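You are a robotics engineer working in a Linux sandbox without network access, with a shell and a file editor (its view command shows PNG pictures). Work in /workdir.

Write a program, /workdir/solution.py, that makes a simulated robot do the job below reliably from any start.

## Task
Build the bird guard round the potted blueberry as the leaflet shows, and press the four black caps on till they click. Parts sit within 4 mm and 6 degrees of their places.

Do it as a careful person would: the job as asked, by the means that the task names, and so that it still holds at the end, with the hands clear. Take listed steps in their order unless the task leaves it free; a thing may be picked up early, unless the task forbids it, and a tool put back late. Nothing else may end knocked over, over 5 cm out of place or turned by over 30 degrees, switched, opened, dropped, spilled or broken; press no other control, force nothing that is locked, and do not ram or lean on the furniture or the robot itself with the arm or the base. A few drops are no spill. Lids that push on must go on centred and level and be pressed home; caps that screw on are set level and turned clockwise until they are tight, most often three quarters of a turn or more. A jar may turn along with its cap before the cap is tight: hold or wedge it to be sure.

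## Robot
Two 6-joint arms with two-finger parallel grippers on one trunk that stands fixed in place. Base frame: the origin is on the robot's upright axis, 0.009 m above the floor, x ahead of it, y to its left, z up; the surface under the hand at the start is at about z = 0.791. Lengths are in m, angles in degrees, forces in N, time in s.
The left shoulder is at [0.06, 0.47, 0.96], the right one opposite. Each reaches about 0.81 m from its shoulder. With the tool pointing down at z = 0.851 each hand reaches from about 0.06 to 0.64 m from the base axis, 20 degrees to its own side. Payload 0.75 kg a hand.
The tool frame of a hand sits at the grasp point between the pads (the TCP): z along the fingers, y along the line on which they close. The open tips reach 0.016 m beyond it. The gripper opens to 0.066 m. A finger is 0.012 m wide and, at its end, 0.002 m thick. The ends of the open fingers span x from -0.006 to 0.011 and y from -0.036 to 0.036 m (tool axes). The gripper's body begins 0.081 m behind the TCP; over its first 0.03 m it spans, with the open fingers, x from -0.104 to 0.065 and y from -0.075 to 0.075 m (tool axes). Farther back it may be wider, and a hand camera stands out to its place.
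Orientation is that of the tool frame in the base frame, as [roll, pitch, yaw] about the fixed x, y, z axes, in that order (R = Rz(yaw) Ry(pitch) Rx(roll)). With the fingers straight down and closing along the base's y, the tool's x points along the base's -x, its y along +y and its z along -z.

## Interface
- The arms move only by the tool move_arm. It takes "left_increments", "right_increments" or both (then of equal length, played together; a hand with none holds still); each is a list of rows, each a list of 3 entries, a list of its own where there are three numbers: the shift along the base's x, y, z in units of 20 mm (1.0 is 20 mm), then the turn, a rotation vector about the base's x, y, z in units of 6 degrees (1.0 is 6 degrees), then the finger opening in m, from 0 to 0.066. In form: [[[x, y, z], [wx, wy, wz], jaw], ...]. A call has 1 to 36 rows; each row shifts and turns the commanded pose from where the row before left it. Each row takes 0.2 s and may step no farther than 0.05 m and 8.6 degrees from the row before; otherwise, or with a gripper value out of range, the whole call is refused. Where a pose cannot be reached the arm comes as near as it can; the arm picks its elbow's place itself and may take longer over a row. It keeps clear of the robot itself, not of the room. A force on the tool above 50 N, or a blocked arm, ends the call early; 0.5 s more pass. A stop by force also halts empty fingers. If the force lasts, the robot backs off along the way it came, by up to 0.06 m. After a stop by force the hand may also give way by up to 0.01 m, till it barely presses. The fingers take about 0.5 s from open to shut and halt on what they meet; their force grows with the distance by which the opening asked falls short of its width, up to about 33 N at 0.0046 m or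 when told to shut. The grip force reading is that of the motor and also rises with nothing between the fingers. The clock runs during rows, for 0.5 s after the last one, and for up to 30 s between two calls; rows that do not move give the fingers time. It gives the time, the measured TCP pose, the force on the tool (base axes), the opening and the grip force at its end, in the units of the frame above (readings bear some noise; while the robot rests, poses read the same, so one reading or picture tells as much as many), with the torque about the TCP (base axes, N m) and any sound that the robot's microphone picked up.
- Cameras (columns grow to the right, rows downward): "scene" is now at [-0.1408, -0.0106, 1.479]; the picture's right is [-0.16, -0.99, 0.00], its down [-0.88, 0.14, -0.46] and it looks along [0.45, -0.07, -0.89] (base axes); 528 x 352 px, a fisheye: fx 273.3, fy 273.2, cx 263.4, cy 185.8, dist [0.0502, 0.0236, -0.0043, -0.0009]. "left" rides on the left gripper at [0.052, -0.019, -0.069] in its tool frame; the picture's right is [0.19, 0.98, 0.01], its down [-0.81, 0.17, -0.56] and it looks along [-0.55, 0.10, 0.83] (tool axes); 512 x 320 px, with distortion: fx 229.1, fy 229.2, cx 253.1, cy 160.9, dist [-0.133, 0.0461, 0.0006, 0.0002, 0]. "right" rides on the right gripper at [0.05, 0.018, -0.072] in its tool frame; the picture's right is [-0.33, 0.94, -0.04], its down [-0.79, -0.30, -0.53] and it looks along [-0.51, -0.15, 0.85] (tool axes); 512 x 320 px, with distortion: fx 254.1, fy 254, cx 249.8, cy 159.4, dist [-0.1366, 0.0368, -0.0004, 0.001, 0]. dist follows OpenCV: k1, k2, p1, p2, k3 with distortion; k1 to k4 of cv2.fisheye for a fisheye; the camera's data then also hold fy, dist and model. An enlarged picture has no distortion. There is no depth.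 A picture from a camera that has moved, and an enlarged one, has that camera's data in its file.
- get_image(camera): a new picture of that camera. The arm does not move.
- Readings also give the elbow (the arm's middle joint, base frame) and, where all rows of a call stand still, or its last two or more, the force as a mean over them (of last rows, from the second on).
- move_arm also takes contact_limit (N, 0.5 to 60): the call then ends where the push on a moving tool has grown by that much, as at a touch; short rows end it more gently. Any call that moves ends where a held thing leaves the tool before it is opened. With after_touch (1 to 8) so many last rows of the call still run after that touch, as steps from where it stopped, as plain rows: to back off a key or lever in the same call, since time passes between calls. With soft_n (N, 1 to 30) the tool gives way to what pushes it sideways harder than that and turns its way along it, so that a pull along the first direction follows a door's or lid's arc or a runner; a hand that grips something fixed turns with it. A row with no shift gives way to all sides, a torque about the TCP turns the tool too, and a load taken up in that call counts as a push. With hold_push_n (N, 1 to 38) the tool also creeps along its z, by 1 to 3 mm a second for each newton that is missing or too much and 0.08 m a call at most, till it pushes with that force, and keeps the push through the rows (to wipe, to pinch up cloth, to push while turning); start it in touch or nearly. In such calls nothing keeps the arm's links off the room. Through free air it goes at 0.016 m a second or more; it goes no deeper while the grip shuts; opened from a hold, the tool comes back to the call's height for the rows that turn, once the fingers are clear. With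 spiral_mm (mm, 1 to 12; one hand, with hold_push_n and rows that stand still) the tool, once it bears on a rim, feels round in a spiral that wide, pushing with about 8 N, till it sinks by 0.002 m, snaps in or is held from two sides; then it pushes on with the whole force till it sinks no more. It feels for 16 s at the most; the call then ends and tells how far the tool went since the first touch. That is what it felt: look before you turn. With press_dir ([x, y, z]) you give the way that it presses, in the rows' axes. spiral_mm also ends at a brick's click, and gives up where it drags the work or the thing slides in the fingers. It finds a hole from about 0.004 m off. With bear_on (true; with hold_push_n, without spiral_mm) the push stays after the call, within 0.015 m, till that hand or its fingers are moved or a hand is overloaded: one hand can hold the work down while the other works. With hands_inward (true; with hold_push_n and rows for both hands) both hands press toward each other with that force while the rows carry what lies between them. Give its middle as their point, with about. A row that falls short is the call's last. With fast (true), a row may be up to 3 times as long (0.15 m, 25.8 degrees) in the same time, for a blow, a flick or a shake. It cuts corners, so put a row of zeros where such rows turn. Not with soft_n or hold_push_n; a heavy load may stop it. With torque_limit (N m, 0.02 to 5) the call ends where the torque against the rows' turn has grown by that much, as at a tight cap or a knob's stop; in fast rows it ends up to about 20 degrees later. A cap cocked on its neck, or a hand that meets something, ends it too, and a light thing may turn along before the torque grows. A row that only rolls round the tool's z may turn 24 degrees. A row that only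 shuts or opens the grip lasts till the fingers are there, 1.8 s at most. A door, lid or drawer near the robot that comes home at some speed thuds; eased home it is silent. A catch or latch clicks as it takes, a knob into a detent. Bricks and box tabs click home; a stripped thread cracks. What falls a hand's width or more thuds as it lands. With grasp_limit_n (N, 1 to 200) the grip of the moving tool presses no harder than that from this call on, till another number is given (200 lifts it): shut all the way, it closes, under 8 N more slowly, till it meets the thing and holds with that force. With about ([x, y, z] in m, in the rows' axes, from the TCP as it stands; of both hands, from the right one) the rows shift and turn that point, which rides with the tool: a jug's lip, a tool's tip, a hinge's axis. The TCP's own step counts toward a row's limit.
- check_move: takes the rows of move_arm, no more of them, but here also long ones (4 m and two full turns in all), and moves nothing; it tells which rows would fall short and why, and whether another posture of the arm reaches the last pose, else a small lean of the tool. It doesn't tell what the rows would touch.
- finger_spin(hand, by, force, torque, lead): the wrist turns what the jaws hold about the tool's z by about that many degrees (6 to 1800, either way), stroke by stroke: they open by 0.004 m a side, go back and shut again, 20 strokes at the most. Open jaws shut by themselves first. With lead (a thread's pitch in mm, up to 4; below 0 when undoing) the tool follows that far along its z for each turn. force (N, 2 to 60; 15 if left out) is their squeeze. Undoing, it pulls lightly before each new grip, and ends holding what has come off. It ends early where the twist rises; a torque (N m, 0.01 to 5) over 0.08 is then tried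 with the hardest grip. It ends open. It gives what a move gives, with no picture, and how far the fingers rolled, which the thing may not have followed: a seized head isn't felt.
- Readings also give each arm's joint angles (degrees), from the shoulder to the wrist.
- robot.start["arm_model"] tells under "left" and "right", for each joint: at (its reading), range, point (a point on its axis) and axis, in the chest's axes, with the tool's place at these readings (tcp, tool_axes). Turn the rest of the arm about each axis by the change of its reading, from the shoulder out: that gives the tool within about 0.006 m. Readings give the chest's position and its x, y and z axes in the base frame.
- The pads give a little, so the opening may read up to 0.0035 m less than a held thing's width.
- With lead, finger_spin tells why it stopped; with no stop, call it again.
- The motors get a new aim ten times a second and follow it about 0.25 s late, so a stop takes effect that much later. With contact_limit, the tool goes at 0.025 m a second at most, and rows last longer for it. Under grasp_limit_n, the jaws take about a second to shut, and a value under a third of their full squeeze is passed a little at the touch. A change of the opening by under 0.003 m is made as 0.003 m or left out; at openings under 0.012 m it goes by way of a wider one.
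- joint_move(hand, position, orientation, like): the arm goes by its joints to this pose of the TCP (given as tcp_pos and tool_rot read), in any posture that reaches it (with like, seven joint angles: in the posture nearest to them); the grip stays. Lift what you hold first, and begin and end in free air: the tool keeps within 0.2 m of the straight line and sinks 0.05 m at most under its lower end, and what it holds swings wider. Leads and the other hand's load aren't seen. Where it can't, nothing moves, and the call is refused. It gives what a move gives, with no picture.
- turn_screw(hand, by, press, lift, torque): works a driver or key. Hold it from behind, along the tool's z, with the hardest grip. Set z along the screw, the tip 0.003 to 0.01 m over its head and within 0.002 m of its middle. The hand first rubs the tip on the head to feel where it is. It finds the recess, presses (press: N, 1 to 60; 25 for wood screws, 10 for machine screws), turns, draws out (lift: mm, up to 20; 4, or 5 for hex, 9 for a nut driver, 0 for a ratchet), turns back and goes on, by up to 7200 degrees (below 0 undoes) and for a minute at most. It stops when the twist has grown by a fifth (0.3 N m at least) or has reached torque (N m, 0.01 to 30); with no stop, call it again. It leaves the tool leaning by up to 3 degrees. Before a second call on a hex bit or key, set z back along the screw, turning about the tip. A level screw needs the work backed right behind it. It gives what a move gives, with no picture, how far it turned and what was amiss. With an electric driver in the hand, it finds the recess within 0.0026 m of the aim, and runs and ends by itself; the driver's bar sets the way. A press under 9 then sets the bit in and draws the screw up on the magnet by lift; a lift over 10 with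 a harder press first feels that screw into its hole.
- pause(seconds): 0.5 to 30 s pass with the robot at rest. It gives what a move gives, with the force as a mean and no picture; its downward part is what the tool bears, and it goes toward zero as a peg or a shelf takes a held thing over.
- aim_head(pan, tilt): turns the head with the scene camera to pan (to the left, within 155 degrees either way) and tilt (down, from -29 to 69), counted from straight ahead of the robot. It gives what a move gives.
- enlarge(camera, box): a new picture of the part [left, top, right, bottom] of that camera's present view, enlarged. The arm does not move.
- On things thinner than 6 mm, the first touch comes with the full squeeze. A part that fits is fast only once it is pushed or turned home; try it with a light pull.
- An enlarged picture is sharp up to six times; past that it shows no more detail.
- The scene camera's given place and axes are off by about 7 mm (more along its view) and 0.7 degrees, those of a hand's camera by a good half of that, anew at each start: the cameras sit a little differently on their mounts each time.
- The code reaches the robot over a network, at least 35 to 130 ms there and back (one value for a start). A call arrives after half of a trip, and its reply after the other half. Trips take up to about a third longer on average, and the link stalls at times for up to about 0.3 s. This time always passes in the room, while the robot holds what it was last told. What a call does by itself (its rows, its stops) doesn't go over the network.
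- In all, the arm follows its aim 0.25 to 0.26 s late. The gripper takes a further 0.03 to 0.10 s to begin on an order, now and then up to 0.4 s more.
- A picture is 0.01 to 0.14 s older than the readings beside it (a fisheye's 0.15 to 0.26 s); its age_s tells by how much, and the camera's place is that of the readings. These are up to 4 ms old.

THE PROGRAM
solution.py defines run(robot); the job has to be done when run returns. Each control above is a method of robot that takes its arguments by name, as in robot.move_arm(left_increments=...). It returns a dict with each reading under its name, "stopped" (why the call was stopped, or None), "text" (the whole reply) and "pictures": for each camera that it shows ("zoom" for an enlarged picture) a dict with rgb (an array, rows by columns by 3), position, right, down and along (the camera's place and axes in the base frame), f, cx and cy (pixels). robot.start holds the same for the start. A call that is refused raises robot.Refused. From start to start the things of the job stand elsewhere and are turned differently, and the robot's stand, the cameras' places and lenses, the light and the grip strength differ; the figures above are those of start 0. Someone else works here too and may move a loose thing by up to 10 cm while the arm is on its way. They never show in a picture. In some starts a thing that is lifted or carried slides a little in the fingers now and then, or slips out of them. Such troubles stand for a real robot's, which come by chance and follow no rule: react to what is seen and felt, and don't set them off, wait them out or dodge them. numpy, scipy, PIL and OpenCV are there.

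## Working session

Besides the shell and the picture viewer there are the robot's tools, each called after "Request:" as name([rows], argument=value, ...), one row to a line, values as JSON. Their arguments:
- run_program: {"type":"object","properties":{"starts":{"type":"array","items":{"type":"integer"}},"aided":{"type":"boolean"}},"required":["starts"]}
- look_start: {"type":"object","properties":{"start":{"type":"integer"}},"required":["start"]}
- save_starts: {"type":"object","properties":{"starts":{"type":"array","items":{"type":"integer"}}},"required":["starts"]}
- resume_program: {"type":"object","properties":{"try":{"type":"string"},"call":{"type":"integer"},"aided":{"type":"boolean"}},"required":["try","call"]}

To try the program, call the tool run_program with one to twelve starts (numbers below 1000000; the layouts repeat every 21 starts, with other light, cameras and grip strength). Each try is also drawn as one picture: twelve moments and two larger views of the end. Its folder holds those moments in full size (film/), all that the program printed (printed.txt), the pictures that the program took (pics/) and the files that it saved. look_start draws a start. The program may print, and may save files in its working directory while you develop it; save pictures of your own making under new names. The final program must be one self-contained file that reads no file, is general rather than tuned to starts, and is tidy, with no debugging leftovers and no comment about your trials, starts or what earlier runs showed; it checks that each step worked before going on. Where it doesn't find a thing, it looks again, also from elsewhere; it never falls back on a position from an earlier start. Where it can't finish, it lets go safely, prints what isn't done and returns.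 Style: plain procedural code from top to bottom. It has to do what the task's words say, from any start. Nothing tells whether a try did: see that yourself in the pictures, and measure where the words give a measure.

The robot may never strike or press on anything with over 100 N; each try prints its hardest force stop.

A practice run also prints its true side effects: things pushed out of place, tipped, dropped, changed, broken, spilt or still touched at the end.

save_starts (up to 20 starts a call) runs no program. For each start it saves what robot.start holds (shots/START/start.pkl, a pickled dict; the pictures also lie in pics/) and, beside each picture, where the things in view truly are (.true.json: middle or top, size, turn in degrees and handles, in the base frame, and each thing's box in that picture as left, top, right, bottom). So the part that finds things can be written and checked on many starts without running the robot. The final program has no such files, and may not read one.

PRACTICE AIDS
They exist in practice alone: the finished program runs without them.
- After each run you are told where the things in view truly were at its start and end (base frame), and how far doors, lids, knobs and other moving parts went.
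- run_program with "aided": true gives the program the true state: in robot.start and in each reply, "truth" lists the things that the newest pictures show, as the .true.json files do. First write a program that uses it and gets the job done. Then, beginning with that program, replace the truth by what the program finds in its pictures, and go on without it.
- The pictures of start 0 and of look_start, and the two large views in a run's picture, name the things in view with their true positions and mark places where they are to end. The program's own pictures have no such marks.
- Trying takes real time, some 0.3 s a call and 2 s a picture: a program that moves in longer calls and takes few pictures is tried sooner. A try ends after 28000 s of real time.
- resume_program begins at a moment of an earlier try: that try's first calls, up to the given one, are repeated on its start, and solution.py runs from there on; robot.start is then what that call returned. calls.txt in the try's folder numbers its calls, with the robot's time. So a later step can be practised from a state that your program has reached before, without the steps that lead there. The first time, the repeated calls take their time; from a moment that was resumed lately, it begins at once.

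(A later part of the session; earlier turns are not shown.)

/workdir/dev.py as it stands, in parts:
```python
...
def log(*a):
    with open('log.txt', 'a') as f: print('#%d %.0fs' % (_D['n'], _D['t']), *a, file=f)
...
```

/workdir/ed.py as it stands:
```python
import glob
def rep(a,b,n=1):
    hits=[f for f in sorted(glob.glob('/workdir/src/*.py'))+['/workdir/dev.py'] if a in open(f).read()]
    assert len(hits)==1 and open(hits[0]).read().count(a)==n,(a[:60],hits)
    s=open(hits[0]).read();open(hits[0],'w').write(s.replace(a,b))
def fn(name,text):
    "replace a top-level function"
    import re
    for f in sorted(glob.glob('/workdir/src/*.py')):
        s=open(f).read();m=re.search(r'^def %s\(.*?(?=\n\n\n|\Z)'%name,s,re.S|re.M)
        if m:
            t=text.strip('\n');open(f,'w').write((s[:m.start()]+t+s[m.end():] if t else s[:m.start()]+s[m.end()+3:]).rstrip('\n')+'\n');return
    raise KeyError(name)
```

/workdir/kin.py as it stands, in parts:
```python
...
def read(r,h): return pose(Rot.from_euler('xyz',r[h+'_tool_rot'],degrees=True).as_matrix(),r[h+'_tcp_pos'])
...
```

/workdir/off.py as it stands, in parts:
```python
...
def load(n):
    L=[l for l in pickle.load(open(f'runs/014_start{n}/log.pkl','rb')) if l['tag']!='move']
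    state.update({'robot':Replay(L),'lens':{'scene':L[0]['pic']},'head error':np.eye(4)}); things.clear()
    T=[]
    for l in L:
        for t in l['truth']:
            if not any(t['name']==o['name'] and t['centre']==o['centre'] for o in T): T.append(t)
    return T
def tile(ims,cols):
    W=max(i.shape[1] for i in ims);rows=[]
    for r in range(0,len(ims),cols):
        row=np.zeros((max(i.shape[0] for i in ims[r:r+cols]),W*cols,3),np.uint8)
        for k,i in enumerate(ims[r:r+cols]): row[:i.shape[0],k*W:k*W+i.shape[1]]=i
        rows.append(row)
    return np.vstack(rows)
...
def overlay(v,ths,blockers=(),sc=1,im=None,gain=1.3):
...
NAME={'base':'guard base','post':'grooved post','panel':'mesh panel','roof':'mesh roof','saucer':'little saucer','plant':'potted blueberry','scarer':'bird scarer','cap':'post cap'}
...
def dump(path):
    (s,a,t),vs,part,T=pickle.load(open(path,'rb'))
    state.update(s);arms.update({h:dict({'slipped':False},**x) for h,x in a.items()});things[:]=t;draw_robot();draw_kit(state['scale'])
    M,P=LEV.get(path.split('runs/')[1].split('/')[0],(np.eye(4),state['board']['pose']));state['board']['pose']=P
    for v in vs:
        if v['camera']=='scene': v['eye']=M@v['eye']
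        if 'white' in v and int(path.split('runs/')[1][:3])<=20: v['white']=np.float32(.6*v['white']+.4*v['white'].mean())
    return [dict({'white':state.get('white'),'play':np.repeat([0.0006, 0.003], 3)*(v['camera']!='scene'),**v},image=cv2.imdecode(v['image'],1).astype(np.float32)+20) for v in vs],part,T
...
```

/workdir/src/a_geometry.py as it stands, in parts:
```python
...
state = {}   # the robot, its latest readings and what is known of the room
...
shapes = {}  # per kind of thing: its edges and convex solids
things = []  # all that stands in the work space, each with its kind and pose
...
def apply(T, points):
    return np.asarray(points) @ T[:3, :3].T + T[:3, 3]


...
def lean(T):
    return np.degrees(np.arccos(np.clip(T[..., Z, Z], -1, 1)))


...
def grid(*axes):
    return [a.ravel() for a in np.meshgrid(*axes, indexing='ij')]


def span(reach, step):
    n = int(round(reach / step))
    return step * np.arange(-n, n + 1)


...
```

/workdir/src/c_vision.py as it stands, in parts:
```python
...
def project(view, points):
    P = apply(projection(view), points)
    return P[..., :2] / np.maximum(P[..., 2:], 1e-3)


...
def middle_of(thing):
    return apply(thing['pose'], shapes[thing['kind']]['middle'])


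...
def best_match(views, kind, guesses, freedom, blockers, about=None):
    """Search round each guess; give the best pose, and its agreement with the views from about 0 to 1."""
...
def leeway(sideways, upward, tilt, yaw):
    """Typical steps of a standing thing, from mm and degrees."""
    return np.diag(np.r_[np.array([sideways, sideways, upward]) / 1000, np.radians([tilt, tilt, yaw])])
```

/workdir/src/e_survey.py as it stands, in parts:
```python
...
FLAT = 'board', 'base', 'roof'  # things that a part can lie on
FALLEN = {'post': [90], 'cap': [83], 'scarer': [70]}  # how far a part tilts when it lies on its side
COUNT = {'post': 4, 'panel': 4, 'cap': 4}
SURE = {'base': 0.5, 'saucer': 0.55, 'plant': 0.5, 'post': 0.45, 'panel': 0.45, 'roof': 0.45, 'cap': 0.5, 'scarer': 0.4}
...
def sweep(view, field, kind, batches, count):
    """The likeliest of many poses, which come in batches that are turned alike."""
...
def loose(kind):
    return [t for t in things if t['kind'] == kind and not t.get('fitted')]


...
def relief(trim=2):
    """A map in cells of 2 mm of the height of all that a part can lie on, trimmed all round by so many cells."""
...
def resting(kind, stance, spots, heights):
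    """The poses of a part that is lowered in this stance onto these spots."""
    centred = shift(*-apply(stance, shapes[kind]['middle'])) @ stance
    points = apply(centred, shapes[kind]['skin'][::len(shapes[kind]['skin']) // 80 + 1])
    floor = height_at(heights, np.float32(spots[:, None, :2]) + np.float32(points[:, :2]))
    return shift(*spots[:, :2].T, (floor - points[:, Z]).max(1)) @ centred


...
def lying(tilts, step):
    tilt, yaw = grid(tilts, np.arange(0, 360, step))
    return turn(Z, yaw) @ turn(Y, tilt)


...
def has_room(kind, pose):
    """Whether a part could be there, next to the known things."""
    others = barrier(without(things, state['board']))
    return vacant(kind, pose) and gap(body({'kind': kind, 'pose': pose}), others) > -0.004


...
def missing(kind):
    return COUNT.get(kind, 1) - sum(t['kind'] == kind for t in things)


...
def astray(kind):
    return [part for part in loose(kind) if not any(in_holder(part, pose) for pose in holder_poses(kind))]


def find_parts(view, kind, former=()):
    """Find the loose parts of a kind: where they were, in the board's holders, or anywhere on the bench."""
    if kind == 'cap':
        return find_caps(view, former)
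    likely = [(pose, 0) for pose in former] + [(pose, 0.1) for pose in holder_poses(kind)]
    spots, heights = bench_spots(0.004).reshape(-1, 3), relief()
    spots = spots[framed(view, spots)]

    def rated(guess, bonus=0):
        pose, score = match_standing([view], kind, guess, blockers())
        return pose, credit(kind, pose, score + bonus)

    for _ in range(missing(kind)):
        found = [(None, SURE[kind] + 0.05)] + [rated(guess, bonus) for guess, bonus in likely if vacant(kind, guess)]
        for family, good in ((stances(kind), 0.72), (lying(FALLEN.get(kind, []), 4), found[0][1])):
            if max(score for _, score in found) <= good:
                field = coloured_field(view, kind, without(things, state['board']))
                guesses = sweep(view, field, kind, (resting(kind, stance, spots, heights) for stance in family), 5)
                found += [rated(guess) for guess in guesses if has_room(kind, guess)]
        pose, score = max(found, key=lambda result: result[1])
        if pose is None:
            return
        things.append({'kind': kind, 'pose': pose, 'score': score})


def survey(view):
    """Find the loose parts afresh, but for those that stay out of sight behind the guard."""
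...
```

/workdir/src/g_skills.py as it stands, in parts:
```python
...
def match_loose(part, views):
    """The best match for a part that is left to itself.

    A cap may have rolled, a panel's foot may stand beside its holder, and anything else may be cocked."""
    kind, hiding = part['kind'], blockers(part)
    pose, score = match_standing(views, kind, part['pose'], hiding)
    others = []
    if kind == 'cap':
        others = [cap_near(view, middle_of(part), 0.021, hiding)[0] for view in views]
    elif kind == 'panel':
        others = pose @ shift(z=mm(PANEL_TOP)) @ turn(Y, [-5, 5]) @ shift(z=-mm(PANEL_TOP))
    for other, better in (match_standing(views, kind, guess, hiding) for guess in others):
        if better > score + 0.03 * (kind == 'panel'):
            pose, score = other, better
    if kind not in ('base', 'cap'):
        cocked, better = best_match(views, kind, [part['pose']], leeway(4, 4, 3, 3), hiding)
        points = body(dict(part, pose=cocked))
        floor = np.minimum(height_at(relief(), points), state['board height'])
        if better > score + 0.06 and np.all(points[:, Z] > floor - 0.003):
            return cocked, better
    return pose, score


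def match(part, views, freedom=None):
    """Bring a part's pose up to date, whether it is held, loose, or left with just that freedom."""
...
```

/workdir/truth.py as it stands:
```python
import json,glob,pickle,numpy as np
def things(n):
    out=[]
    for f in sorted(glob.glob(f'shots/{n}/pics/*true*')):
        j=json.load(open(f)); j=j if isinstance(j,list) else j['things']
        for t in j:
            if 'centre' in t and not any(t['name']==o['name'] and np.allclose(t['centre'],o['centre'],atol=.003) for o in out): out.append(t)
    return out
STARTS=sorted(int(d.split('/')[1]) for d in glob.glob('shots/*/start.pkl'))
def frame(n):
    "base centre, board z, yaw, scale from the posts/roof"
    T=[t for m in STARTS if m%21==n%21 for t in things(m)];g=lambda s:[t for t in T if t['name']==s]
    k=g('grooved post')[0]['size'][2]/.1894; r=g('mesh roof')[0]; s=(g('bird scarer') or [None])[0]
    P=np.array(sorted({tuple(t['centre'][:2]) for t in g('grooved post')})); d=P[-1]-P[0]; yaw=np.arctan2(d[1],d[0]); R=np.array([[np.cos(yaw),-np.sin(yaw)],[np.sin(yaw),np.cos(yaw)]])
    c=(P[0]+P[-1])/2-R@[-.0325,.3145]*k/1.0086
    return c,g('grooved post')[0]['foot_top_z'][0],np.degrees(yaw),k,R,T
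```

View /workdir/v/a.jpg

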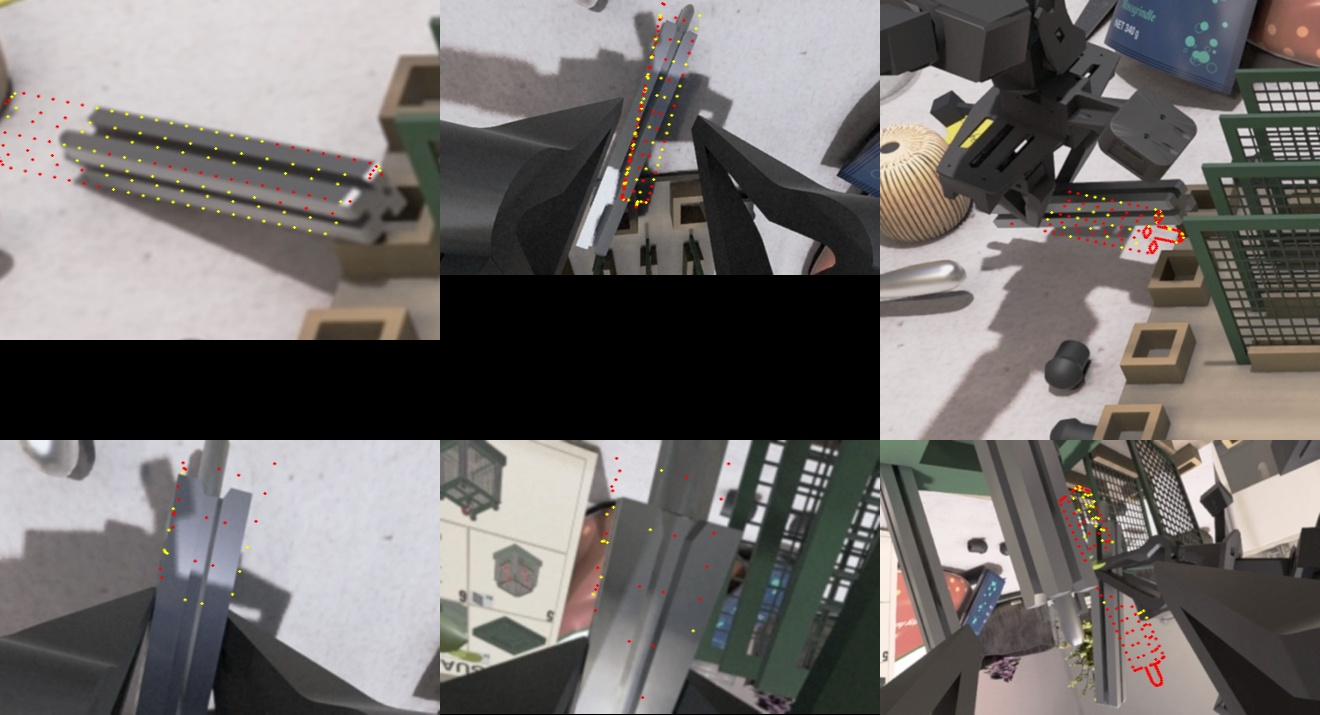

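```bash
cd /workdir
cat > t80.py <<'EOF'
import glob,re,numpy as np,collections
S=collections.defaultdict(list)
for f in glob.glob('runs/02[4-9]_start*/log.txt')+glob.glob('runs/03*_start*/log.txt'):
    for l in open(f):
        m=re.match(r'#(\d+) \S+ match (\w+) (\w*) ([-\d.]+)',l)
        if m: S[m[2]].append((float(m[4]),f[5:8]+'/'+f.split('start')[1][:-8]+'#'+m[1]+m[3]))
for k,s in S.items():
    s.sort();print(k,len(s),np.percentile([a for a,_ in s],[2,5,50]).round(2),*['%.2f %s'%x for x in [x for x in s if x[0]>.25][:9 if k in('post','panel') else 4]])
EOF
python3 t80.py; sed -n '/^def best_match/,/^def /p;/^def leeway/,/^def /p' src/c_vision.py
```

```text
panel 1289 [0.59 0.64 0.77] 0.38 024/57#392sl 0.38 024/57#422sl 0.38 024/57#452sl 0.39 024/57#382sl 0.39 024/57#432sl 0.39 024/57#442sl 0.40 024/57#402sl 0.40 024/57#412sl 0.46 026/88#343s
base 40 [0.8  0.81 0.89] 0.78 024/67#75sl 0.80 024/70#73sr 0.81 025/70#73sr 0.82 024/55#73sr
saucer 243 [0.66 0.72 0.84] 0.59 024/70#90sr 0.62 025/70#91sr 0.65 024/70#84sr 0.65 025/70#84sr
plant 245 [0.57 0.61 0.71] 0.50 027/104#139lr 0.53 026/94#140slr 0.55 025/67#135slr 0.56 024/67#136slr
post 1029 [0.59 0.63 0.72] 0.44 028/109#358slr 0.46 028/109#321sl 0.47 028/109#330sl 0.48 027/96#238sl 0.51 028/109#336lr 0.53 024/67#146sl 0.53 027/113#170slr 0.54 027/107#192sl 0.54 027/99#262lr
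roof 222 [0.42 0.54 0.66] 0.42 024/55#469slr 0.43 024/55#462slr 0.44 027/97#476slr 0.47 024/55#454slr
cap 633 [0.55 0.6  0.74] 0.47 026/101#571slr 0.49 026/87#565lr 0.50 028/116#550slr 0.50 028/117#556lr
scarer 217 [0.59 0.61 0.67] 0.53 024/54#648slr 0.55 026/87#639slr 0.58 024/42#650slr 0.58 027/96#663slr
def best_match(views, kind, guesses, freedom, blockers, about=None):
    """Search round each guess; give the best pose, and its agreement with the views from about 0 to 1."""
    results = []
    for guess in guesses:
        pivot = apply(guess, shapes[kind]['middle']) if about is None else about
        steps = freedom + np.c_[np.cross(freedom[:, 3:], guess[:3, 3] - pivot), np.zeros((len(freedom), 3))]
        for start, favour in ((home_in(views, kind, guess, freedom, blockers, pivot), 0), (guess, 0.02)):
            thing, copies = {'kind': kind, 'pose': start}, [dict(view) for view in views]
            fit(copies, [([thing], steps)], blockers, expected=guess)
            results.append((thing['pose'], rate(copies, kind, thing['pose'][None], 1, blockers)[0] + favour))
    return max(results, key=lambda result: result[1])


def leeway(sideways, upward, tilt, yaw):
def leeway(sideways, upward, tilt, yaw):
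    """Typical steps of a standing thing, from mm and degrees."""
    return np.diag(np.r_[np.array([sideways, sideways, upward]) / 1000, np.radians([tilt, tilt, yaw])])
```

```bash
cd /workdir; python3 - <<'EOF'
from ed import *
rep("FALLEN = {'post': [90], 'cap': [83], 'scarer': [70]}  # how far a part tilts when it lies on its side",
    "FALLEN = {'post': [90], 'panel': [35, 80], 'cap': [83], 'scarer': [70]}  # how far a part tilts when it has fallen")
rep('''def find_parts(view, kind, former=()):''','''def has_fallen(kind, pose):
    return kind in ('post', 'panel') and lean(pose) > 12


def propped(view, field, kind, guess):
    """The likeliest poses of a fallen post or panel that lies or leans at any slope about there."""
    spots = apply(guess, shapes[kind]['middle']) + np.transpose(grid(span(0.06, 0.004), span(0.06, 0.004), [0]))
    family, heights = lying(range(10, 170 if kind == 'post' else 100, 10), 4), relief(0)
    return sweep(view, field, kind, (resting(kind, stance, spots, heights) for stance in family), 12)


def find_parts(view, kind, former=()):''')
rep('''                found += [rated(guess) for guess in guesses if has_room(kind, guess)]
''','''                if guesses and has_fallen(kind, guesses[0]):
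                    guesses += propped(view, field, kind, guesses[0])
                found += [rated(guess) for guess in guesses if has_room(kind, guess)]
''')
rep('''    if kind == 'panel':
        freedom = np.diag([0.001''','''    if has_fallen(kind, guess):
        return best_match(views, kind, [guess], leeway(3, 3, 3, 3), hiding)
    if kind == 'panel':
        freedom = np.diag([0.001''')
EOF
cat > t81.py <<'EOF'
"t81 kind dump... : find a fallen part afresh"
exec(open('off.py').read())
ims=[];kind=sys.argv[1]
for f in sys.argv[2:]:
    run,n,c=f.split('/')
    (v,),_,T=dump(f'runs/{run}_start{n}/o/{int(c):04d}_survey.pkl');state['in vain']=[]
    things[:]=[t for t in things if t.get('fitted') or t['kind'] not in(kind,'panel','cap','scarer')];t0=time.time();find_parts(v,kind)
    U=[u for u in T if u['name']==NAME[kind] and u['tilt']>8][:1]
    print(f,'%.0fs'%(time.time()-t0),[(u['centre'],u['tilt']) for u in U],'missing',missing(kind),[(round(t['score'],2),(1000*middle_of(t)).round(),round(float(lean(t['pose'])))) for t in astray(kind)],flush=True)
    if U: ims.append(overlay(v,loose(kind),things)[tuple(slice(max(0,a-150),max(0,a-150)+300) for a in project(v,np.array(U[0]['centre'])).astype(int)[::-1])])
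cv2.imwrite('v/%s.jpg'%kind,tile(ims,4))
EOF
for d in runs/02[0-3]_start*/; do python3 - "$d" <<'EOF'
import sys,glob,pickle
seen=[]
for f in sorted(glob.glob(sys.argv[1]+'o/*survey.pkl')):
    for u in pickle.load(open(f,'rb'))[3]:
        if u['name'] in('grooved post','mesh panel') and u['tilt']>8 and u['centre'] not in seen: seen.append(u['centre']);print(f,u['name'],u['centre'],u['tilt'])
EOF
done; python3 t81.py post 028/109/187 028/109/318 & python3 t81.py panel 027/113/422; wait
```

```text
runs/021_start34/o/0381_survey.pkl mesh panel [0.389, 0.305, 0.815] 90
runs/021_start41/o/0317_survey.pkl mesh panel [0.51, 0.034, 0.858] 40
runs/021_start41/o/0394_survey.pkl mesh panel [0.508, 0.035, 0.858] 40
runs/021_start41/o/0497_survey.pkl mesh panel [0.53, 0.027, 0.835] 77
028/109/187 29s [([0.557, 0.42, 0.832], 103)] missing 0 [(np.float64(0.57), array([774., 212., 814.]), 88)]
027/113/422 48s [([0.405, 0.19, 0.831], 100)] missing 0 [(np.float64(0.8), array([412., 190., 826.]), 79)]
028/109/318 24s [([0.557, 0.42, 0.832], 103)] missing 0 [(np.float64(0.64), array([525., 388., 858.]), 61)]
```

```bash
cd /workdir && wc -l src/*.py && diff -r old/src_028 src; cat mk.sh; cat t81.py
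```

```text
   162 src/a_geometry.py
   160 src/b_shapes.py
   299 src/c_vision.py
   280 src/d_motion.py
   425 src/e_survey.py
   301 src/f_plan.py
   400 src/g_skills.py
   155 src/h_main.py
  2182 total
diff -r old/src_028/e_survey.py src/e_survey.py
6c6
< FALLEN = {'post': [90], 'cap': [83], 'scarer': [70]}  # how far a part tilts when it lies on its side
---
> FALLEN = {'post': [90], 'panel': [35, 80], 'cap': [83], 'scarer': [70]}  # how far a part tilts when it has fallen
264a265,275
> def has_fallen(kind, pose):
>     return kind in ('post', 'panel') and lean(pose) > 12
> 
> 
> def propped(view, field, kind, guess):
>     """The likeliest poses of a fallen post or panel that lies or leans at any slope about there."""
>     spots = apply(guess, shapes[kind]['middle']) + np.transpose(grid(span(0.06, 0.004), span(0.06, 0.004), [0]))
>     family, heights = lying(range(10, 170 if kind == 'post' else 100, 10), 4), relief(0)
>     return sweep(view, field, kind, (resting(kind, stance, spots, heights) for stance in family), 12)
> 
> 
282a294,295
>                 if guesses and has_fallen(kind, guesses[0]):
>                     guesses += propped(view, field, kind, guesses[0])
301a315,316
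>     if has_fallen(kind, guess):
>         return best_match(views, kind, [guess], leeway(3, 3, 3, 3), hiding)
#!/bin/bash
# mk.sh            -> final program;  mk.sh dev < experiment -> with harness
cd /workdir; python3 - <<'PY'
import glob
open('solution.py','w').write('\n\n\n'.join(open(f).read().strip('\n') for f in sorted(glob.glob('src/[a-z]_*.py')))+'\n')
PY
if [ "$1" = dev ]; then cat dev.py >> solution.py; cat >> solution.py; fi
python3 -m py_compile solution.py && wc -l solution.py
"t81 kind dump... : find a fallen part afresh"
exec(open('off.py').read())
ims=[];kind=sys.argv[1]
for f in sys.argv[2:]:
    run,n,c=f.split('/')
    (v,),_,T=dump(f'runs/{run}_start{n}/o/{int(c):04d}_survey.pkl');state['in vain']=[]
    things[:]=[t for t in things if t.get('fitted') or t['kind'] not in(kind,'panel','cap','scarer')];t0=time.time();find_parts(v,kind)
    U=[u for u in T if u['name']==NAME[kind] and u['tilt']>8][:1]
    print(f,'%.0fs'%(time.time()-t0),[(u['centre'],u['tilt']) for u in U],'missing',missing(kind),[(round(t['score'],2),(1000*middle_of(t)).round(),round(float(lean(t['pose'])))) for t in astray(kind)],flush=True)
    if U: ims.append(overlay(v,loose(kind),things)[tuple(slice(max(0,a-150),max(0,a-150)+300) for a in project(v,np.array(U[0]['centre'])).astype(int)[::-1])])
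cv2.imwrite('v/%s.jpg'%kind,tile(ims,4))
```

```bash
cd /workdir && cat src/e_survey.py
```

```text
# ---------------------------------------------------------------- finding the parts

COLOUR = {'base': 'green', 'panel': 'green', 'roof': 'green', 'saucer': 'red', 'scarer': 'red',
          'plant': 'black', 'cap': 'black', 'post': 'grey'}
FLAT = 'board', 'base', 'roof'  # things that a part can lie on
FALLEN = {'post': [90], 'panel': [35, 80], 'cap': [83], 'scarer': [70]}  # how far a part tilts when it has fallen
COUNT = {'post': 4, 'panel': 4, 'cap': 4}
SURE = {'base': 0.5, 'saucer': 0.55, 'plant': 0.5, 'post': 0.45, 'panel': 0.45, 'roof': 0.45, 'cap': 0.5, 'scarer': 0.4}
FOLD = {'base': 90, 'post': 90, 'roof': 90, 'panel': 180, 'scarer': 60}  # the turn after which a part looks the same


def colour_mask(view, colour):
    """From 0 to 1, how well each pixel has that colour."""
    if colour not in view:
        r, g, b = cv2.split(np.log(cv2.blur(view['image'], (3, 3)) / view['white']))
        light, hue = (r + g + b) / 3, np.maximum(abs(r - g), abs(b - g))
        fits = {'green': (g - r - 0.04) / 0.1, 'grey': np.minimum((0.14 - hue) / 0.06, (-0.4 - light) / 0.3),
                'red': (r - g - 0.16) / 0.1, 'black': np.minimum((0.2 - hue) / 0.08, (-0.8 - light) / 0.3)}
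        view.update({name: np.clip(fit, 0, 1) for name, fit in fits.items()})
    return view[colour]


def silhouette(view, group):
    mask = np.zeros(view['image'].shape[:2], np.uint8)
    for thing in group:
        for corners in shapes[thing['kind']]['corners']:
            P = apply(projection(view) @ thing['pose'], corners)
            if P[:, Z].min() > 0.005:
                cv2.fillConvexPoly(mask, cv2.convexHull(np.int32((P[:, :2] / P[:, 2:]).round())), 1)
    return mask


def coloured_field(view, kind, known):
    """The edge field near pixels of that kind's colour, less what the known things account for.

    A panel's mesh accounts for nothing, since another part may show before it or through it."""
    explained = silhouette(view, [t for t in known if t['kind'] != 'panel'])
    for panel in (t for t in known if t['kind'] == 'panel'):
        edges = outline(view, 'panel', panel['pose'], without(known, panel))
        ends = [project(view, apply(panel['pose'], edges[:, :3] + reach * edges[:, 3:])) for reach in (-0.005, 0.005)]
        cv2.polylines(explained, np.int32(np.stack(ends, 1).round()), False, 1, 2)
    mask = cv2.dilate(cv2.erode(colour_mask(view, COLOUR[kind]) * (1 - cv2.dilate(explained, None)), None), np.ones((11, 11)))
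    return edge_field(view, 3) * mask[..., None]


def likeness(view, pose, hiding):
    """How exactly a cap's outline lies on edges, and whether it is grey, darker than the ground and lit from above."""
    cap, eye = {'kind': 'cap', 'pose': pose}, view['eye'][:3, 3]
    _, _, miss, weight = edge_equations(view, cap, hiding, 2)
    exact = np.sum(np.sign(weight) * np.exp(-np.square(miss))) / max(len(miss), 25)
    pixels, normals, _ = draw_edges(view, pose, outline(view, 'cap', pose))
    sides = np.float32([pixels + 3 * normals, pixels - 3 * normals])
    rim = np.diff(cv2.remap(silhouette(view, [cap]), sides, None, cv2.INTER_NEAREST).astype(int), axis=0)
    light = np.log(colours_at(view, sides)) @ [2, 0, -1]
    darker = -(rim * np.clip(np.diff(light, axis=0) / 0.2, -1, 1)).sum() / (np.abs(rim).sum() + 1)
    points = shapes['cap']['skin'][shapes['cap']['skin'][:, Z] > 0.001]
    normals = unit(points - np.minimum(points, mm(19.5)) * [0, 0, 1]) @ pose[:3, :3].T
    points = apply(pose, points)
    seen = (normals @ unit(eye - points[0]) > 0.45) & ~hidden(eye, points, hiding)
    if seen.sum() < 8:
        return 0
    pixels = np.float32(project(view, points[seen]))[None]
    shading = np.cov(np.log(colours_at(view, pixels)[0]).mean(1), normals[seen] @ [-0.3, 0, 1]) + 0.006 * np.eye(2)
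    lit = shading[0, 1] / np.sqrt(shading[0, 0] * shading[1, 1])
    grey = cv2.remap(colour_mask(view, 'grey'), pixels, None, cv2.INTER_LINEAR).mean() if 'white' in view else 1
    return 0.455 * exact + 0.195 * darker + 0.15 * lit + 0.3 * (grey - 1)


def patches(batches, size):
    """Split each batch of poses into groups that lie close enough together to be seen alike."""
    for poses in filter(len, batches):
        keys = (poses[:, :2, 3] - poses[:, :2, 3].min(0)) // size @ [100, 1]
        yield from (poses[keys == key] for key in np.unique(keys))


def sweep(view, field, kind, batches, count):
    """The likeliest of many poses, which come in batches that are turned alike."""
    found, scores = [np.zeros((0, 4, 4))], [[]]
    for poses in patches(batches, 0.1 if kind in ('saucer', 'plant', 'cap') else 0.4):
        typical = shift(*(poses[:, :3, 3].mean(0) - poses[len(poses) // 2, :3, 3])) @ poses[len(poses) // 2]
        edges = chance.permutation(outline(view, kind, typical))
        for samples, keep in ((28, len(poses) // 15 + 20), (250, 20)):
            score = agreement(view, field, edges[:samples], typical, poses) / (len(edges[:samples]) + 20)
            best = np.argsort(-score)[:keep]
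            poses, score = poses[best], score[best]
        found.append(poses)
        scores.append(score)
    poses = np.concatenate(found)[np.argsort(-np.concatenate(scores))]
    distinct = []
    while len(poses) and len(distinct) < count:
        distinct.append(poses[0])
        poses = poses[(np.linalg.norm(poses[:, :3, 3] - poses[0, :3, 3], axis=1) > 0.007)
                      | (np.abs(poses[:, :3, :3] - poses[0, :3, :3]).max((1, 2)) > 0.35)]
    return distinct


def mm(length):
    """A length of the kit, from its drawing."""
    return np.multiply(length, state['scale'])


def guard():
    """The base and what has been built on it."""
    return [t for t in things if t.get('fitted')]


def loose(kind):
    return [t for t in things if t['kind'] == kind and not t.get('fitted')]


def holder(part):
    return next((hand for hand, arm in arms.items() if arm['held'] is part), None)


def relief(trim=2):
    """A map in cells of 2 mm of the height of all that a part can lie on, trimmed all round by so many cells."""
    heights = np.full((900, 900), state['board']['pose'][Z, 3] - mm(BOARD_THICK), np.float32)
    solids = [apply(t['pose'], corners) for t in things for corners in shapes[t['kind']]['corners']
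              if t['kind'] in FLAT and not holder(t)]
    for corners in sorted(solids, key=lambda c: c[:, Z].max()):
        cv2.fillConvexPoly(heights, cv2.convexHull(cell(corners)), corners[:, Z].max())
    return cv2.erode(heights, np.ones((2 * trim + 1,) * 2))


def cell(points):
    return np.clip(np.int32(points[..., :2] * 500 + 450), 0, 899)


def height_at(heights, points):
    cells = cell(points)
    return heights[cells[..., Y], cells[..., X]]


def resting(kind, stance, spots, heights):
    """The poses of a part that is lowered in this stance onto these spots."""
    centred = shift(*-apply(stance, shapes[kind]['middle'])) @ stance
    points = apply(centred, shapes[kind]['skin'][::len(shapes[kind]['skin']) // 80 + 1])
    floor = height_at(heights, np.float32(spots[:, None, :2]) + np.float32(points[:, :2]))
    return shift(*spots[:, :2].T, (floor - points[:, Z]).max(1)) @ centred


def bench_spots(step):
    """A grid of places all over the board and the bench round it."""
    x, y = np.meshgrid(np.arange(-0.22, 0.3, step), np.arange(-0.47, 0.52, step))
    return apply(state['board']['pose'], np.dstack([x, y, 0 * x]))


def stances(kind):
    """The ways in which a part can stand."""
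    return turn(Z, np.arange(0, FOLD.get(kind, 1), 15 if kind == 'post' else 4))


def lying(tilts, step):
    tilt, yaw = grid(tilts, np.arange(0, 360, step))
    return turn(Z, yaw) @ turn(Y, tilt)


def find_base(view):
    spots = shift(*grid(0.5 + span(0.2, 0.005), span(0.3, 0.005), [state['board height']]))
    guesses = sweep(view, coloured_field(view, 'base', []), 'base', (spots @ turn(Z, a) for a in span(44, 4)), 3)
    return best_match([view], 'base', guesses, leeway(8, 8, 0.3, 2), [])


def find_board(view, gauged=None):
    """Find the base and correct the scene camera by it, to level or to its gauged pose. Then find the board."""
    pose, _ = find_base(view)
    base = {'kind': 'base', 'pose': best_match([view], 'base', [pose], leeway(3, 3, 1, 1), [])[0], 'fitted': True}
    fit([view], [([base], leeway(15, 15, 2, 2))], [], (4, 3, 2, 2, 2, 2))
    if rate([view], 'base', base['pose'][None], 1, [])[0] < 0.55:
        raise Setback('the base was not found')
    pose = upright(base['pose']) if gauged is None else gauged
    view['eye'], base['pose'] = pose @ inv(base['pose']) @ view['eye'], pose
    spots = shift(*pose[:3, 3]) @ shift(*grid(span(0.13, 0.004), span(0.13, 0.004)))
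    guesses = sweep(view, edge_field(view, 3), 'board', (spots @ turn(Z, a) for a in span(16, 1)), 4)
    pose, score = best_match([view], 'board', guesses, leeway(3, 0, 0, 0.5), [base])
    if score < 0.3:
        raise Setback('the board was not found')
    state['head error'] = view['eye'] @ inv(given_pose(state['lens']['scene']))
    state['board'], state['board height'] = {'kind': 'board', 'pose': pose}, pose[Z, 3]
    state['room'] = [{'kind': 'stand', 'pose': np.eye(4)}, {'kind': 'bench', 'pose': pose}]
    things[:] = [base, state['board']]


def cap_spots(view, count):
    """The grey places at which the outline of a cap shows most clearly."""
    spots, middle = bench_spots(0.002), shapes['cap']['middle']
    spots[..., Z] = height_at(relief(), spots) + mm(13)
    mask = colour_mask(view, 'grey') * (1 - silhouette(view, [t for t in blockers() if t['kind'] not in FLAT]))
    spots = spots[cv2.blur(cv2.remap(mask, np.float32(project(view, spots)), None, cv2.INTER_LINEAR), (9, 9)) > 0.5]
    batches = (shift(*spots.T) @ stance @ shift(*-middle) for stance in lying([0, *FALLEN['cap']], 15)[23:])
    distinct = []
    for pose in sweep(view, edge_field(view, 2), 'cap', batches, 30 * count):
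        if all(np.linalg.norm(apply(pose, middle) - other) > 0.02 for other in distinct):
            distinct.append(apply(pose, middle))
    return distinct[:count]


def cap_near(view, spot, reach, hiding):
    """The best match for a cap that stands, lies or leans near this spot. It must also fill its outline."""
    eye, middle, found = view['eye'][:3, 3], shapes['cap']['middle'], []
    spots = shift(*spot) @ shift(*grid(span(reach, 0.0015), span(reach, 0.0015)))
    for family, count, handicap in ((stances('cap'), 1, 0.02), (lying(FALLEN['cap'], 12), 6, 0),
                                    (lying([62, 108], 12), 5, 0.07), (turn(Y, [180]), 1, 0.04)):
        for guess in sweep(view, edge_field(view, 1), 'cap', (spots @ s @ shift(*-middle) for s in family), count):
            pose, score = best_match([view], 'cap', [guess], leeway(1, 0.3, 2, 5), hiding)
            found.append((pose, 0.35 * score + likeness(view, pose, hiding) - handicap))
    pose, score = max(found, key=lambda result: result[1])
    along_ray = span(0.03, 0.001)[:, None] * unit(eye - apply(pose, middle))
    points = body({'kind': 'cap', 'pose': pose}) + along_ray[:, None]
    free = (points[..., Z] > height_at(relief(), points)).all(1)
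    return shift(*along_ray[free.argmax()]) @ pose, score


def vacant(kind, pose):
    """Whether no known part of this kind is there already."""
    middle = apply(pose, shapes[kind]['middle'])
    return all(np.linalg.norm(middle - middle_of(t)) > 0.018 for t in things if t['kind'] == kind)


def has_room(kind, pose):
    """Whether a part could be there, next to the known things."""
    others = barrier(without(things, state['board']))
    return vacant(kind, pose) and gap(body({'kind': kind, 'pose': pose}), others) > -0.004


def credit(kind, pose, score):
    """A match counts for less each time that a part was sought there in vain."""
    middle = apply(pose, shapes[kind]['middle'])
    return score - 0.07 * sum(np.linalg.norm(middle - vain) < 0.015 for vain in state['in vain'])


def find_caps(view, former):
    """Find the loose caps; the longer one is missed, the less sure a match need be."""
    spots = [apply(pose, shapes['cap']['middle']) for pose in former] + cap_spots(view, 12)
    found = [cap_near(view, spot, 0.0075, blockers()) for spot in spots]
    enough = 0.6 - 0.04 * min(state['searches'], 4)
    for pose, score in sorted(found, key=lambda result: -credit('cap', *result)):
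        if missing('cap') and credit('cap', pose, score) > enough and has_room('cap', pose):
            things.append({'kind': 'cap', 'pose': pose, 'score': score})


def missing(kind):
    return COUNT.get(kind, 1) - sum(t['kind'] == kind for t in things)


def holder_poses(kind):
    yaws = range(0, FOLD[kind], 15) if kind == 'scarer' else [0]
    return [state['board']['pose'] @ shift(*mm(at)) @ turn(Z, yaw) for at in HOLDERS.get(kind, []) for yaw in yaws]


def stands_at(part, pose):
    """Whether a part is about upright in that place, or above it."""
    miss = (part['pose'] - pose)[:3, 3]
    return np.linalg.norm(miss[:2]) < 0.015 and miss[Z] > -0.01 and lean(part['pose']) < 30


def in_holder(part, pose):
    return np.all(np.abs(apply(inv(pose), part['pose'][:3, 3])) < [0.005, 0.03, 0.01]) and lean(part['pose']) < 30


def astray(kind):
    return [part for part in loose(kind) if not any(in_holder(part, pose) for pose in holder_poses(kind))]


def has_fallen(kind, pose):
    return kind in ('post', 'panel') and lean(pose) > 12


def propped(view, field, kind, guess):
    """The likeliest poses of a fallen post or panel that lies or leans at any slope about there."""
    spots = apply(guess, shapes[kind]['middle']) + np.transpose(grid(span(0.06, 0.004), span(0.06, 0.004), [0]))
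    family, heights = lying(range(10, 170 if kind == 'post' else 100, 10), 4), relief(0)
    return sweep(view, field, kind, (resting(kind, stance, spots, heights) for stance in family), 12)


def find_parts(view, kind, former=()):
    """Find the loose parts of a kind: where they were, in the board's holders, or anywhere on the bench."""
    if kind == 'cap':
        return find_caps(view, former)
    likely = [(pose, 0) for pose in former] + [(pose, 0.1) for pose in holder_poses(kind)]
    spots, heights = bench_spots(0.004).reshape(-1, 3), relief()
    spots = spots[framed(view, spots)]

    def rated(guess, bonus=0):
        pose, score = match_standing([view], kind, guess, blockers())
        return pose, credit(kind, pose, score + bonus)

    for _ in range(missing(kind)):
        found = [(None, SURE[kind] + 0.05)] + [rated(guess, bonus) for guess, bonus in likely if vacant(kind, guess)]
        for family, good in ((stances(kind), 0.72), (lying(FALLEN.get(kind, []), 4), found[0][1])):
            if max(score for _, score in found) <= good:
                field = coloured_field(view, kind, without(things, state['board']))
                guesses = sweep(view, field, kind, (resting(kind, stance, spots, heights) for stance in family), 5)
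                if guesses and has_fallen(kind, guesses[0]):
                    guesses += propped(view, field, kind, guesses[0])
                found += [rated(guess) for guess in guesses if has_room(kind, guess)]
        pose, score = max(found, key=lambda result: result[1])
        if pose is None:
            return
        things.append({'kind': kind, 'pose': pose, 'score': score})


def survey(view):
    """Find the loose parts afresh, but for those that stay out of sight behind the guard."""
    former = [t for t in without(things, state['board'], *guard()) if not t.get('clicked')
              and (t.get('lost') or np.mean(hidden(view['eye'][:3, 3], body(t), guard())) < 0.5)]
    things[:] = without(things, *former)
    state['in vain'] += [middle_of(t) for t in former if t.get('lost')]
    for kind in ('saucer', 'plant', 'roof', 'post', 'panel', 'scarer', 'cap'):
        find_parts(view, kind, [t['pose'] for t in former if t['kind'] == kind])


def match_standing(views, kind, guess, hiding):
    """The best match for a part that stands or lies by itself about there. A panel may rock on its foot."""
    if has_fallen(kind, guess):
        return best_match(views, kind, [guess], leeway(3, 3, 3, 3), hiding)
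    if kind == 'panel':
        freedom = np.diag([0.001, 0.003, 0.0004, 0.002, 0.04, 0.015]) @ np.kron(np.eye(2), guess[:3, :3].T)
        return best_match(views, kind, [guess], freedom, hiding, guess[:3, 3])
    freedom = leeway(2.5, *{'cap': (1, 5, 8), 'post': (0.5, 0.3, 6)}.get(kind, (0.7, 0.3, 2)))
    return best_match(views, kind, [guess], freedom, hiding)


# ---------------------------------------------------------------- calibration

def sight_base(hand):
    """The base's pose in the frame of the hand's camera, or None."""
    base = things[0]
    view = snap(hand, body(base), 0.035)
    if view is None:
        return None
    eye = view['eye']
    ray = turn(X, 15)
    about_ray = eye @ ray @ turn(Z, span(9, 3)) @ inv(eye @ ray)
    a, b, c = grid(span(8, 0.4), span(8, 0.4), span(0.016, 0.016))
    across_ray = eye @ turn(X, a) @ turn(Y, b) @ shift(z=c) @ inv(eye)
    guesses = sweep(view, edge_field(view, 3), 'base', (across_ray @ pose for pose in about_ray @ base['pose']), 2)
    view['play'] = 0
    seen = {'kind': 'base', 'pose': best_match([view], 'base', guesses, leeway(4, 4, 1.5, 1.5), arm_things(hand))[0]}
    fit([view], [([seen], leeway(20, 20, 5, 5))], arm_things(hand))
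    return inv(eye) @ seen['pose'] if rate([view], 'base', seen['pose'][None], 1, arm_things(hand))[0] > 0.45 else None


def tour(hand, count):
    """Sight the base from postures that differ as much as they can."""
    target = middle_of(things[0])
    bearing = heading(target - shoulder(hand))
    choice = viewpoints(hand, target, bearing + span(75, 25), (15, 28, 40, 52, 62), (0.27, 0.31, 0.39, 0.47),
                        span(120, 40))
    obstacles = barrier(surroundings() + arm_things(OTHER[hand]))
    choice = np.array([q for q in choice if gap(cloud(arm_things(hand, q, OPEN)), obstacles) > 0.02])
    scaled = np.c_[choice * [2, 3, 2, 1, 1.5, 0.6], 900 * np.linalg.norm(forward(hand, choice)[:, :3, 3] - target, axis=1)]
    chosen = [chance.integers(len(choice))]
    while len(chosen) < count:
        chosen.append(np.linalg.norm(scaled[:, None] - scaled[chosen], axis=2).min(1).argmax())
    sightings = []
    while chosen:
        nearest = min(chosen, key=lambda i: stride(hand, arms[hand]['q'], choice[i]))
        chosen.remove(nearest)
        with suppress(Setback):
            travel(hand, choice[nearest], OPEN)
            seen = sight_base(hand)
            if seen is not None:
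                sightings.append((hand, arms[hand]['read'], seen))
    rest(hand)
    return sightings


def solve_calibration(sightings):
    """Set the joint offsets, flex and mounts that explain the sightings; give the base's pose and scale."""
    per_arm = np.r_[1, 1, 1, 3, 3, 4, 0, 0.08, 0.1, 0.5, 0.5, 0, [0.003] * 3, [0.005] * 6, 0.008, 0.008, 0]
    spread = np.r_[per_arm, per_arm, 0.03, 0.03, 0.03, 0.03, 0.04]

    def adopt(x):
        x = x * spread
        for (hand, arm), own in zip(arms.items(), (x[:24], x[24:48])):
            arm.update(offsets=own[:6], flex=own[6:12], mount=nudge(arm['given mount'], own[12:18]),
                       shoulder=nudge(shift(*shoulder(hand)), own[18:]))
        return nudge(things[0]['pose'], [*x[48:51], 0, 0, x[51]]), 1 + x[52]

    def misses(x):
        base, growth = adopt(x)
        rows = []
        for hand, q, seen in sightings:
            eye = forward(hand, q + reading_error(hand, q)) @ arms[hand]['mount']
            rows.append(between(base, eye @ shift(*(growth - 1) * seen[:3, 3]) @ seen) / np.repeat([0.0005, 0.003], 3))
        return np.r_[np.ravel(rows), x]

    solution = least_squares(misses, least_squares(misses, np.zeros(len(spread))).x, loss='soft_l1', f_scale=2)
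    if np.median(np.abs(solution.fun)) > 2:
        raise Setback('the views of the base do not agree')
    return adopt(solution.x)


def face_board():
    """Turn the head till the base shows on its board."""
    robot = state['robot']
    for pan, tilt in ((0, 45), (-7, 48), (7, 42), (0, 52)):
        robot.aim_head(pan=pan, tilt=tilt)
        take_readings(robot.pause(seconds=0.5))
        state['lens']['scene'] = robot.get_image(camera='scene')['pictures']['scene']
        with suppress(Setback):
            return find_board(overview())
    raise Setback('the base is nowhere in sight')


def calibrate():
    """Gauge both arms, all cameras and the kit's size on the base."""
    sightings = []
    for hand in SIDE:
        own = tour(hand, 11)
        if len(own) < 8:
            own += tour(hand, 7)
        if len(own) < 6:
            raise Setback(f'the {hand} camera does not make out the base')
        sightings += own
    pose, growth = solve_calibration(sightings)
    take_readings(state['reply'])
    draw_robot()
    draw_kit(state['scale'] * growth)
    state['board height'] = pose[Z, 3]
    view = overview()
    find_board(view, pose)
    state['keep high'] = False
    return view
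```

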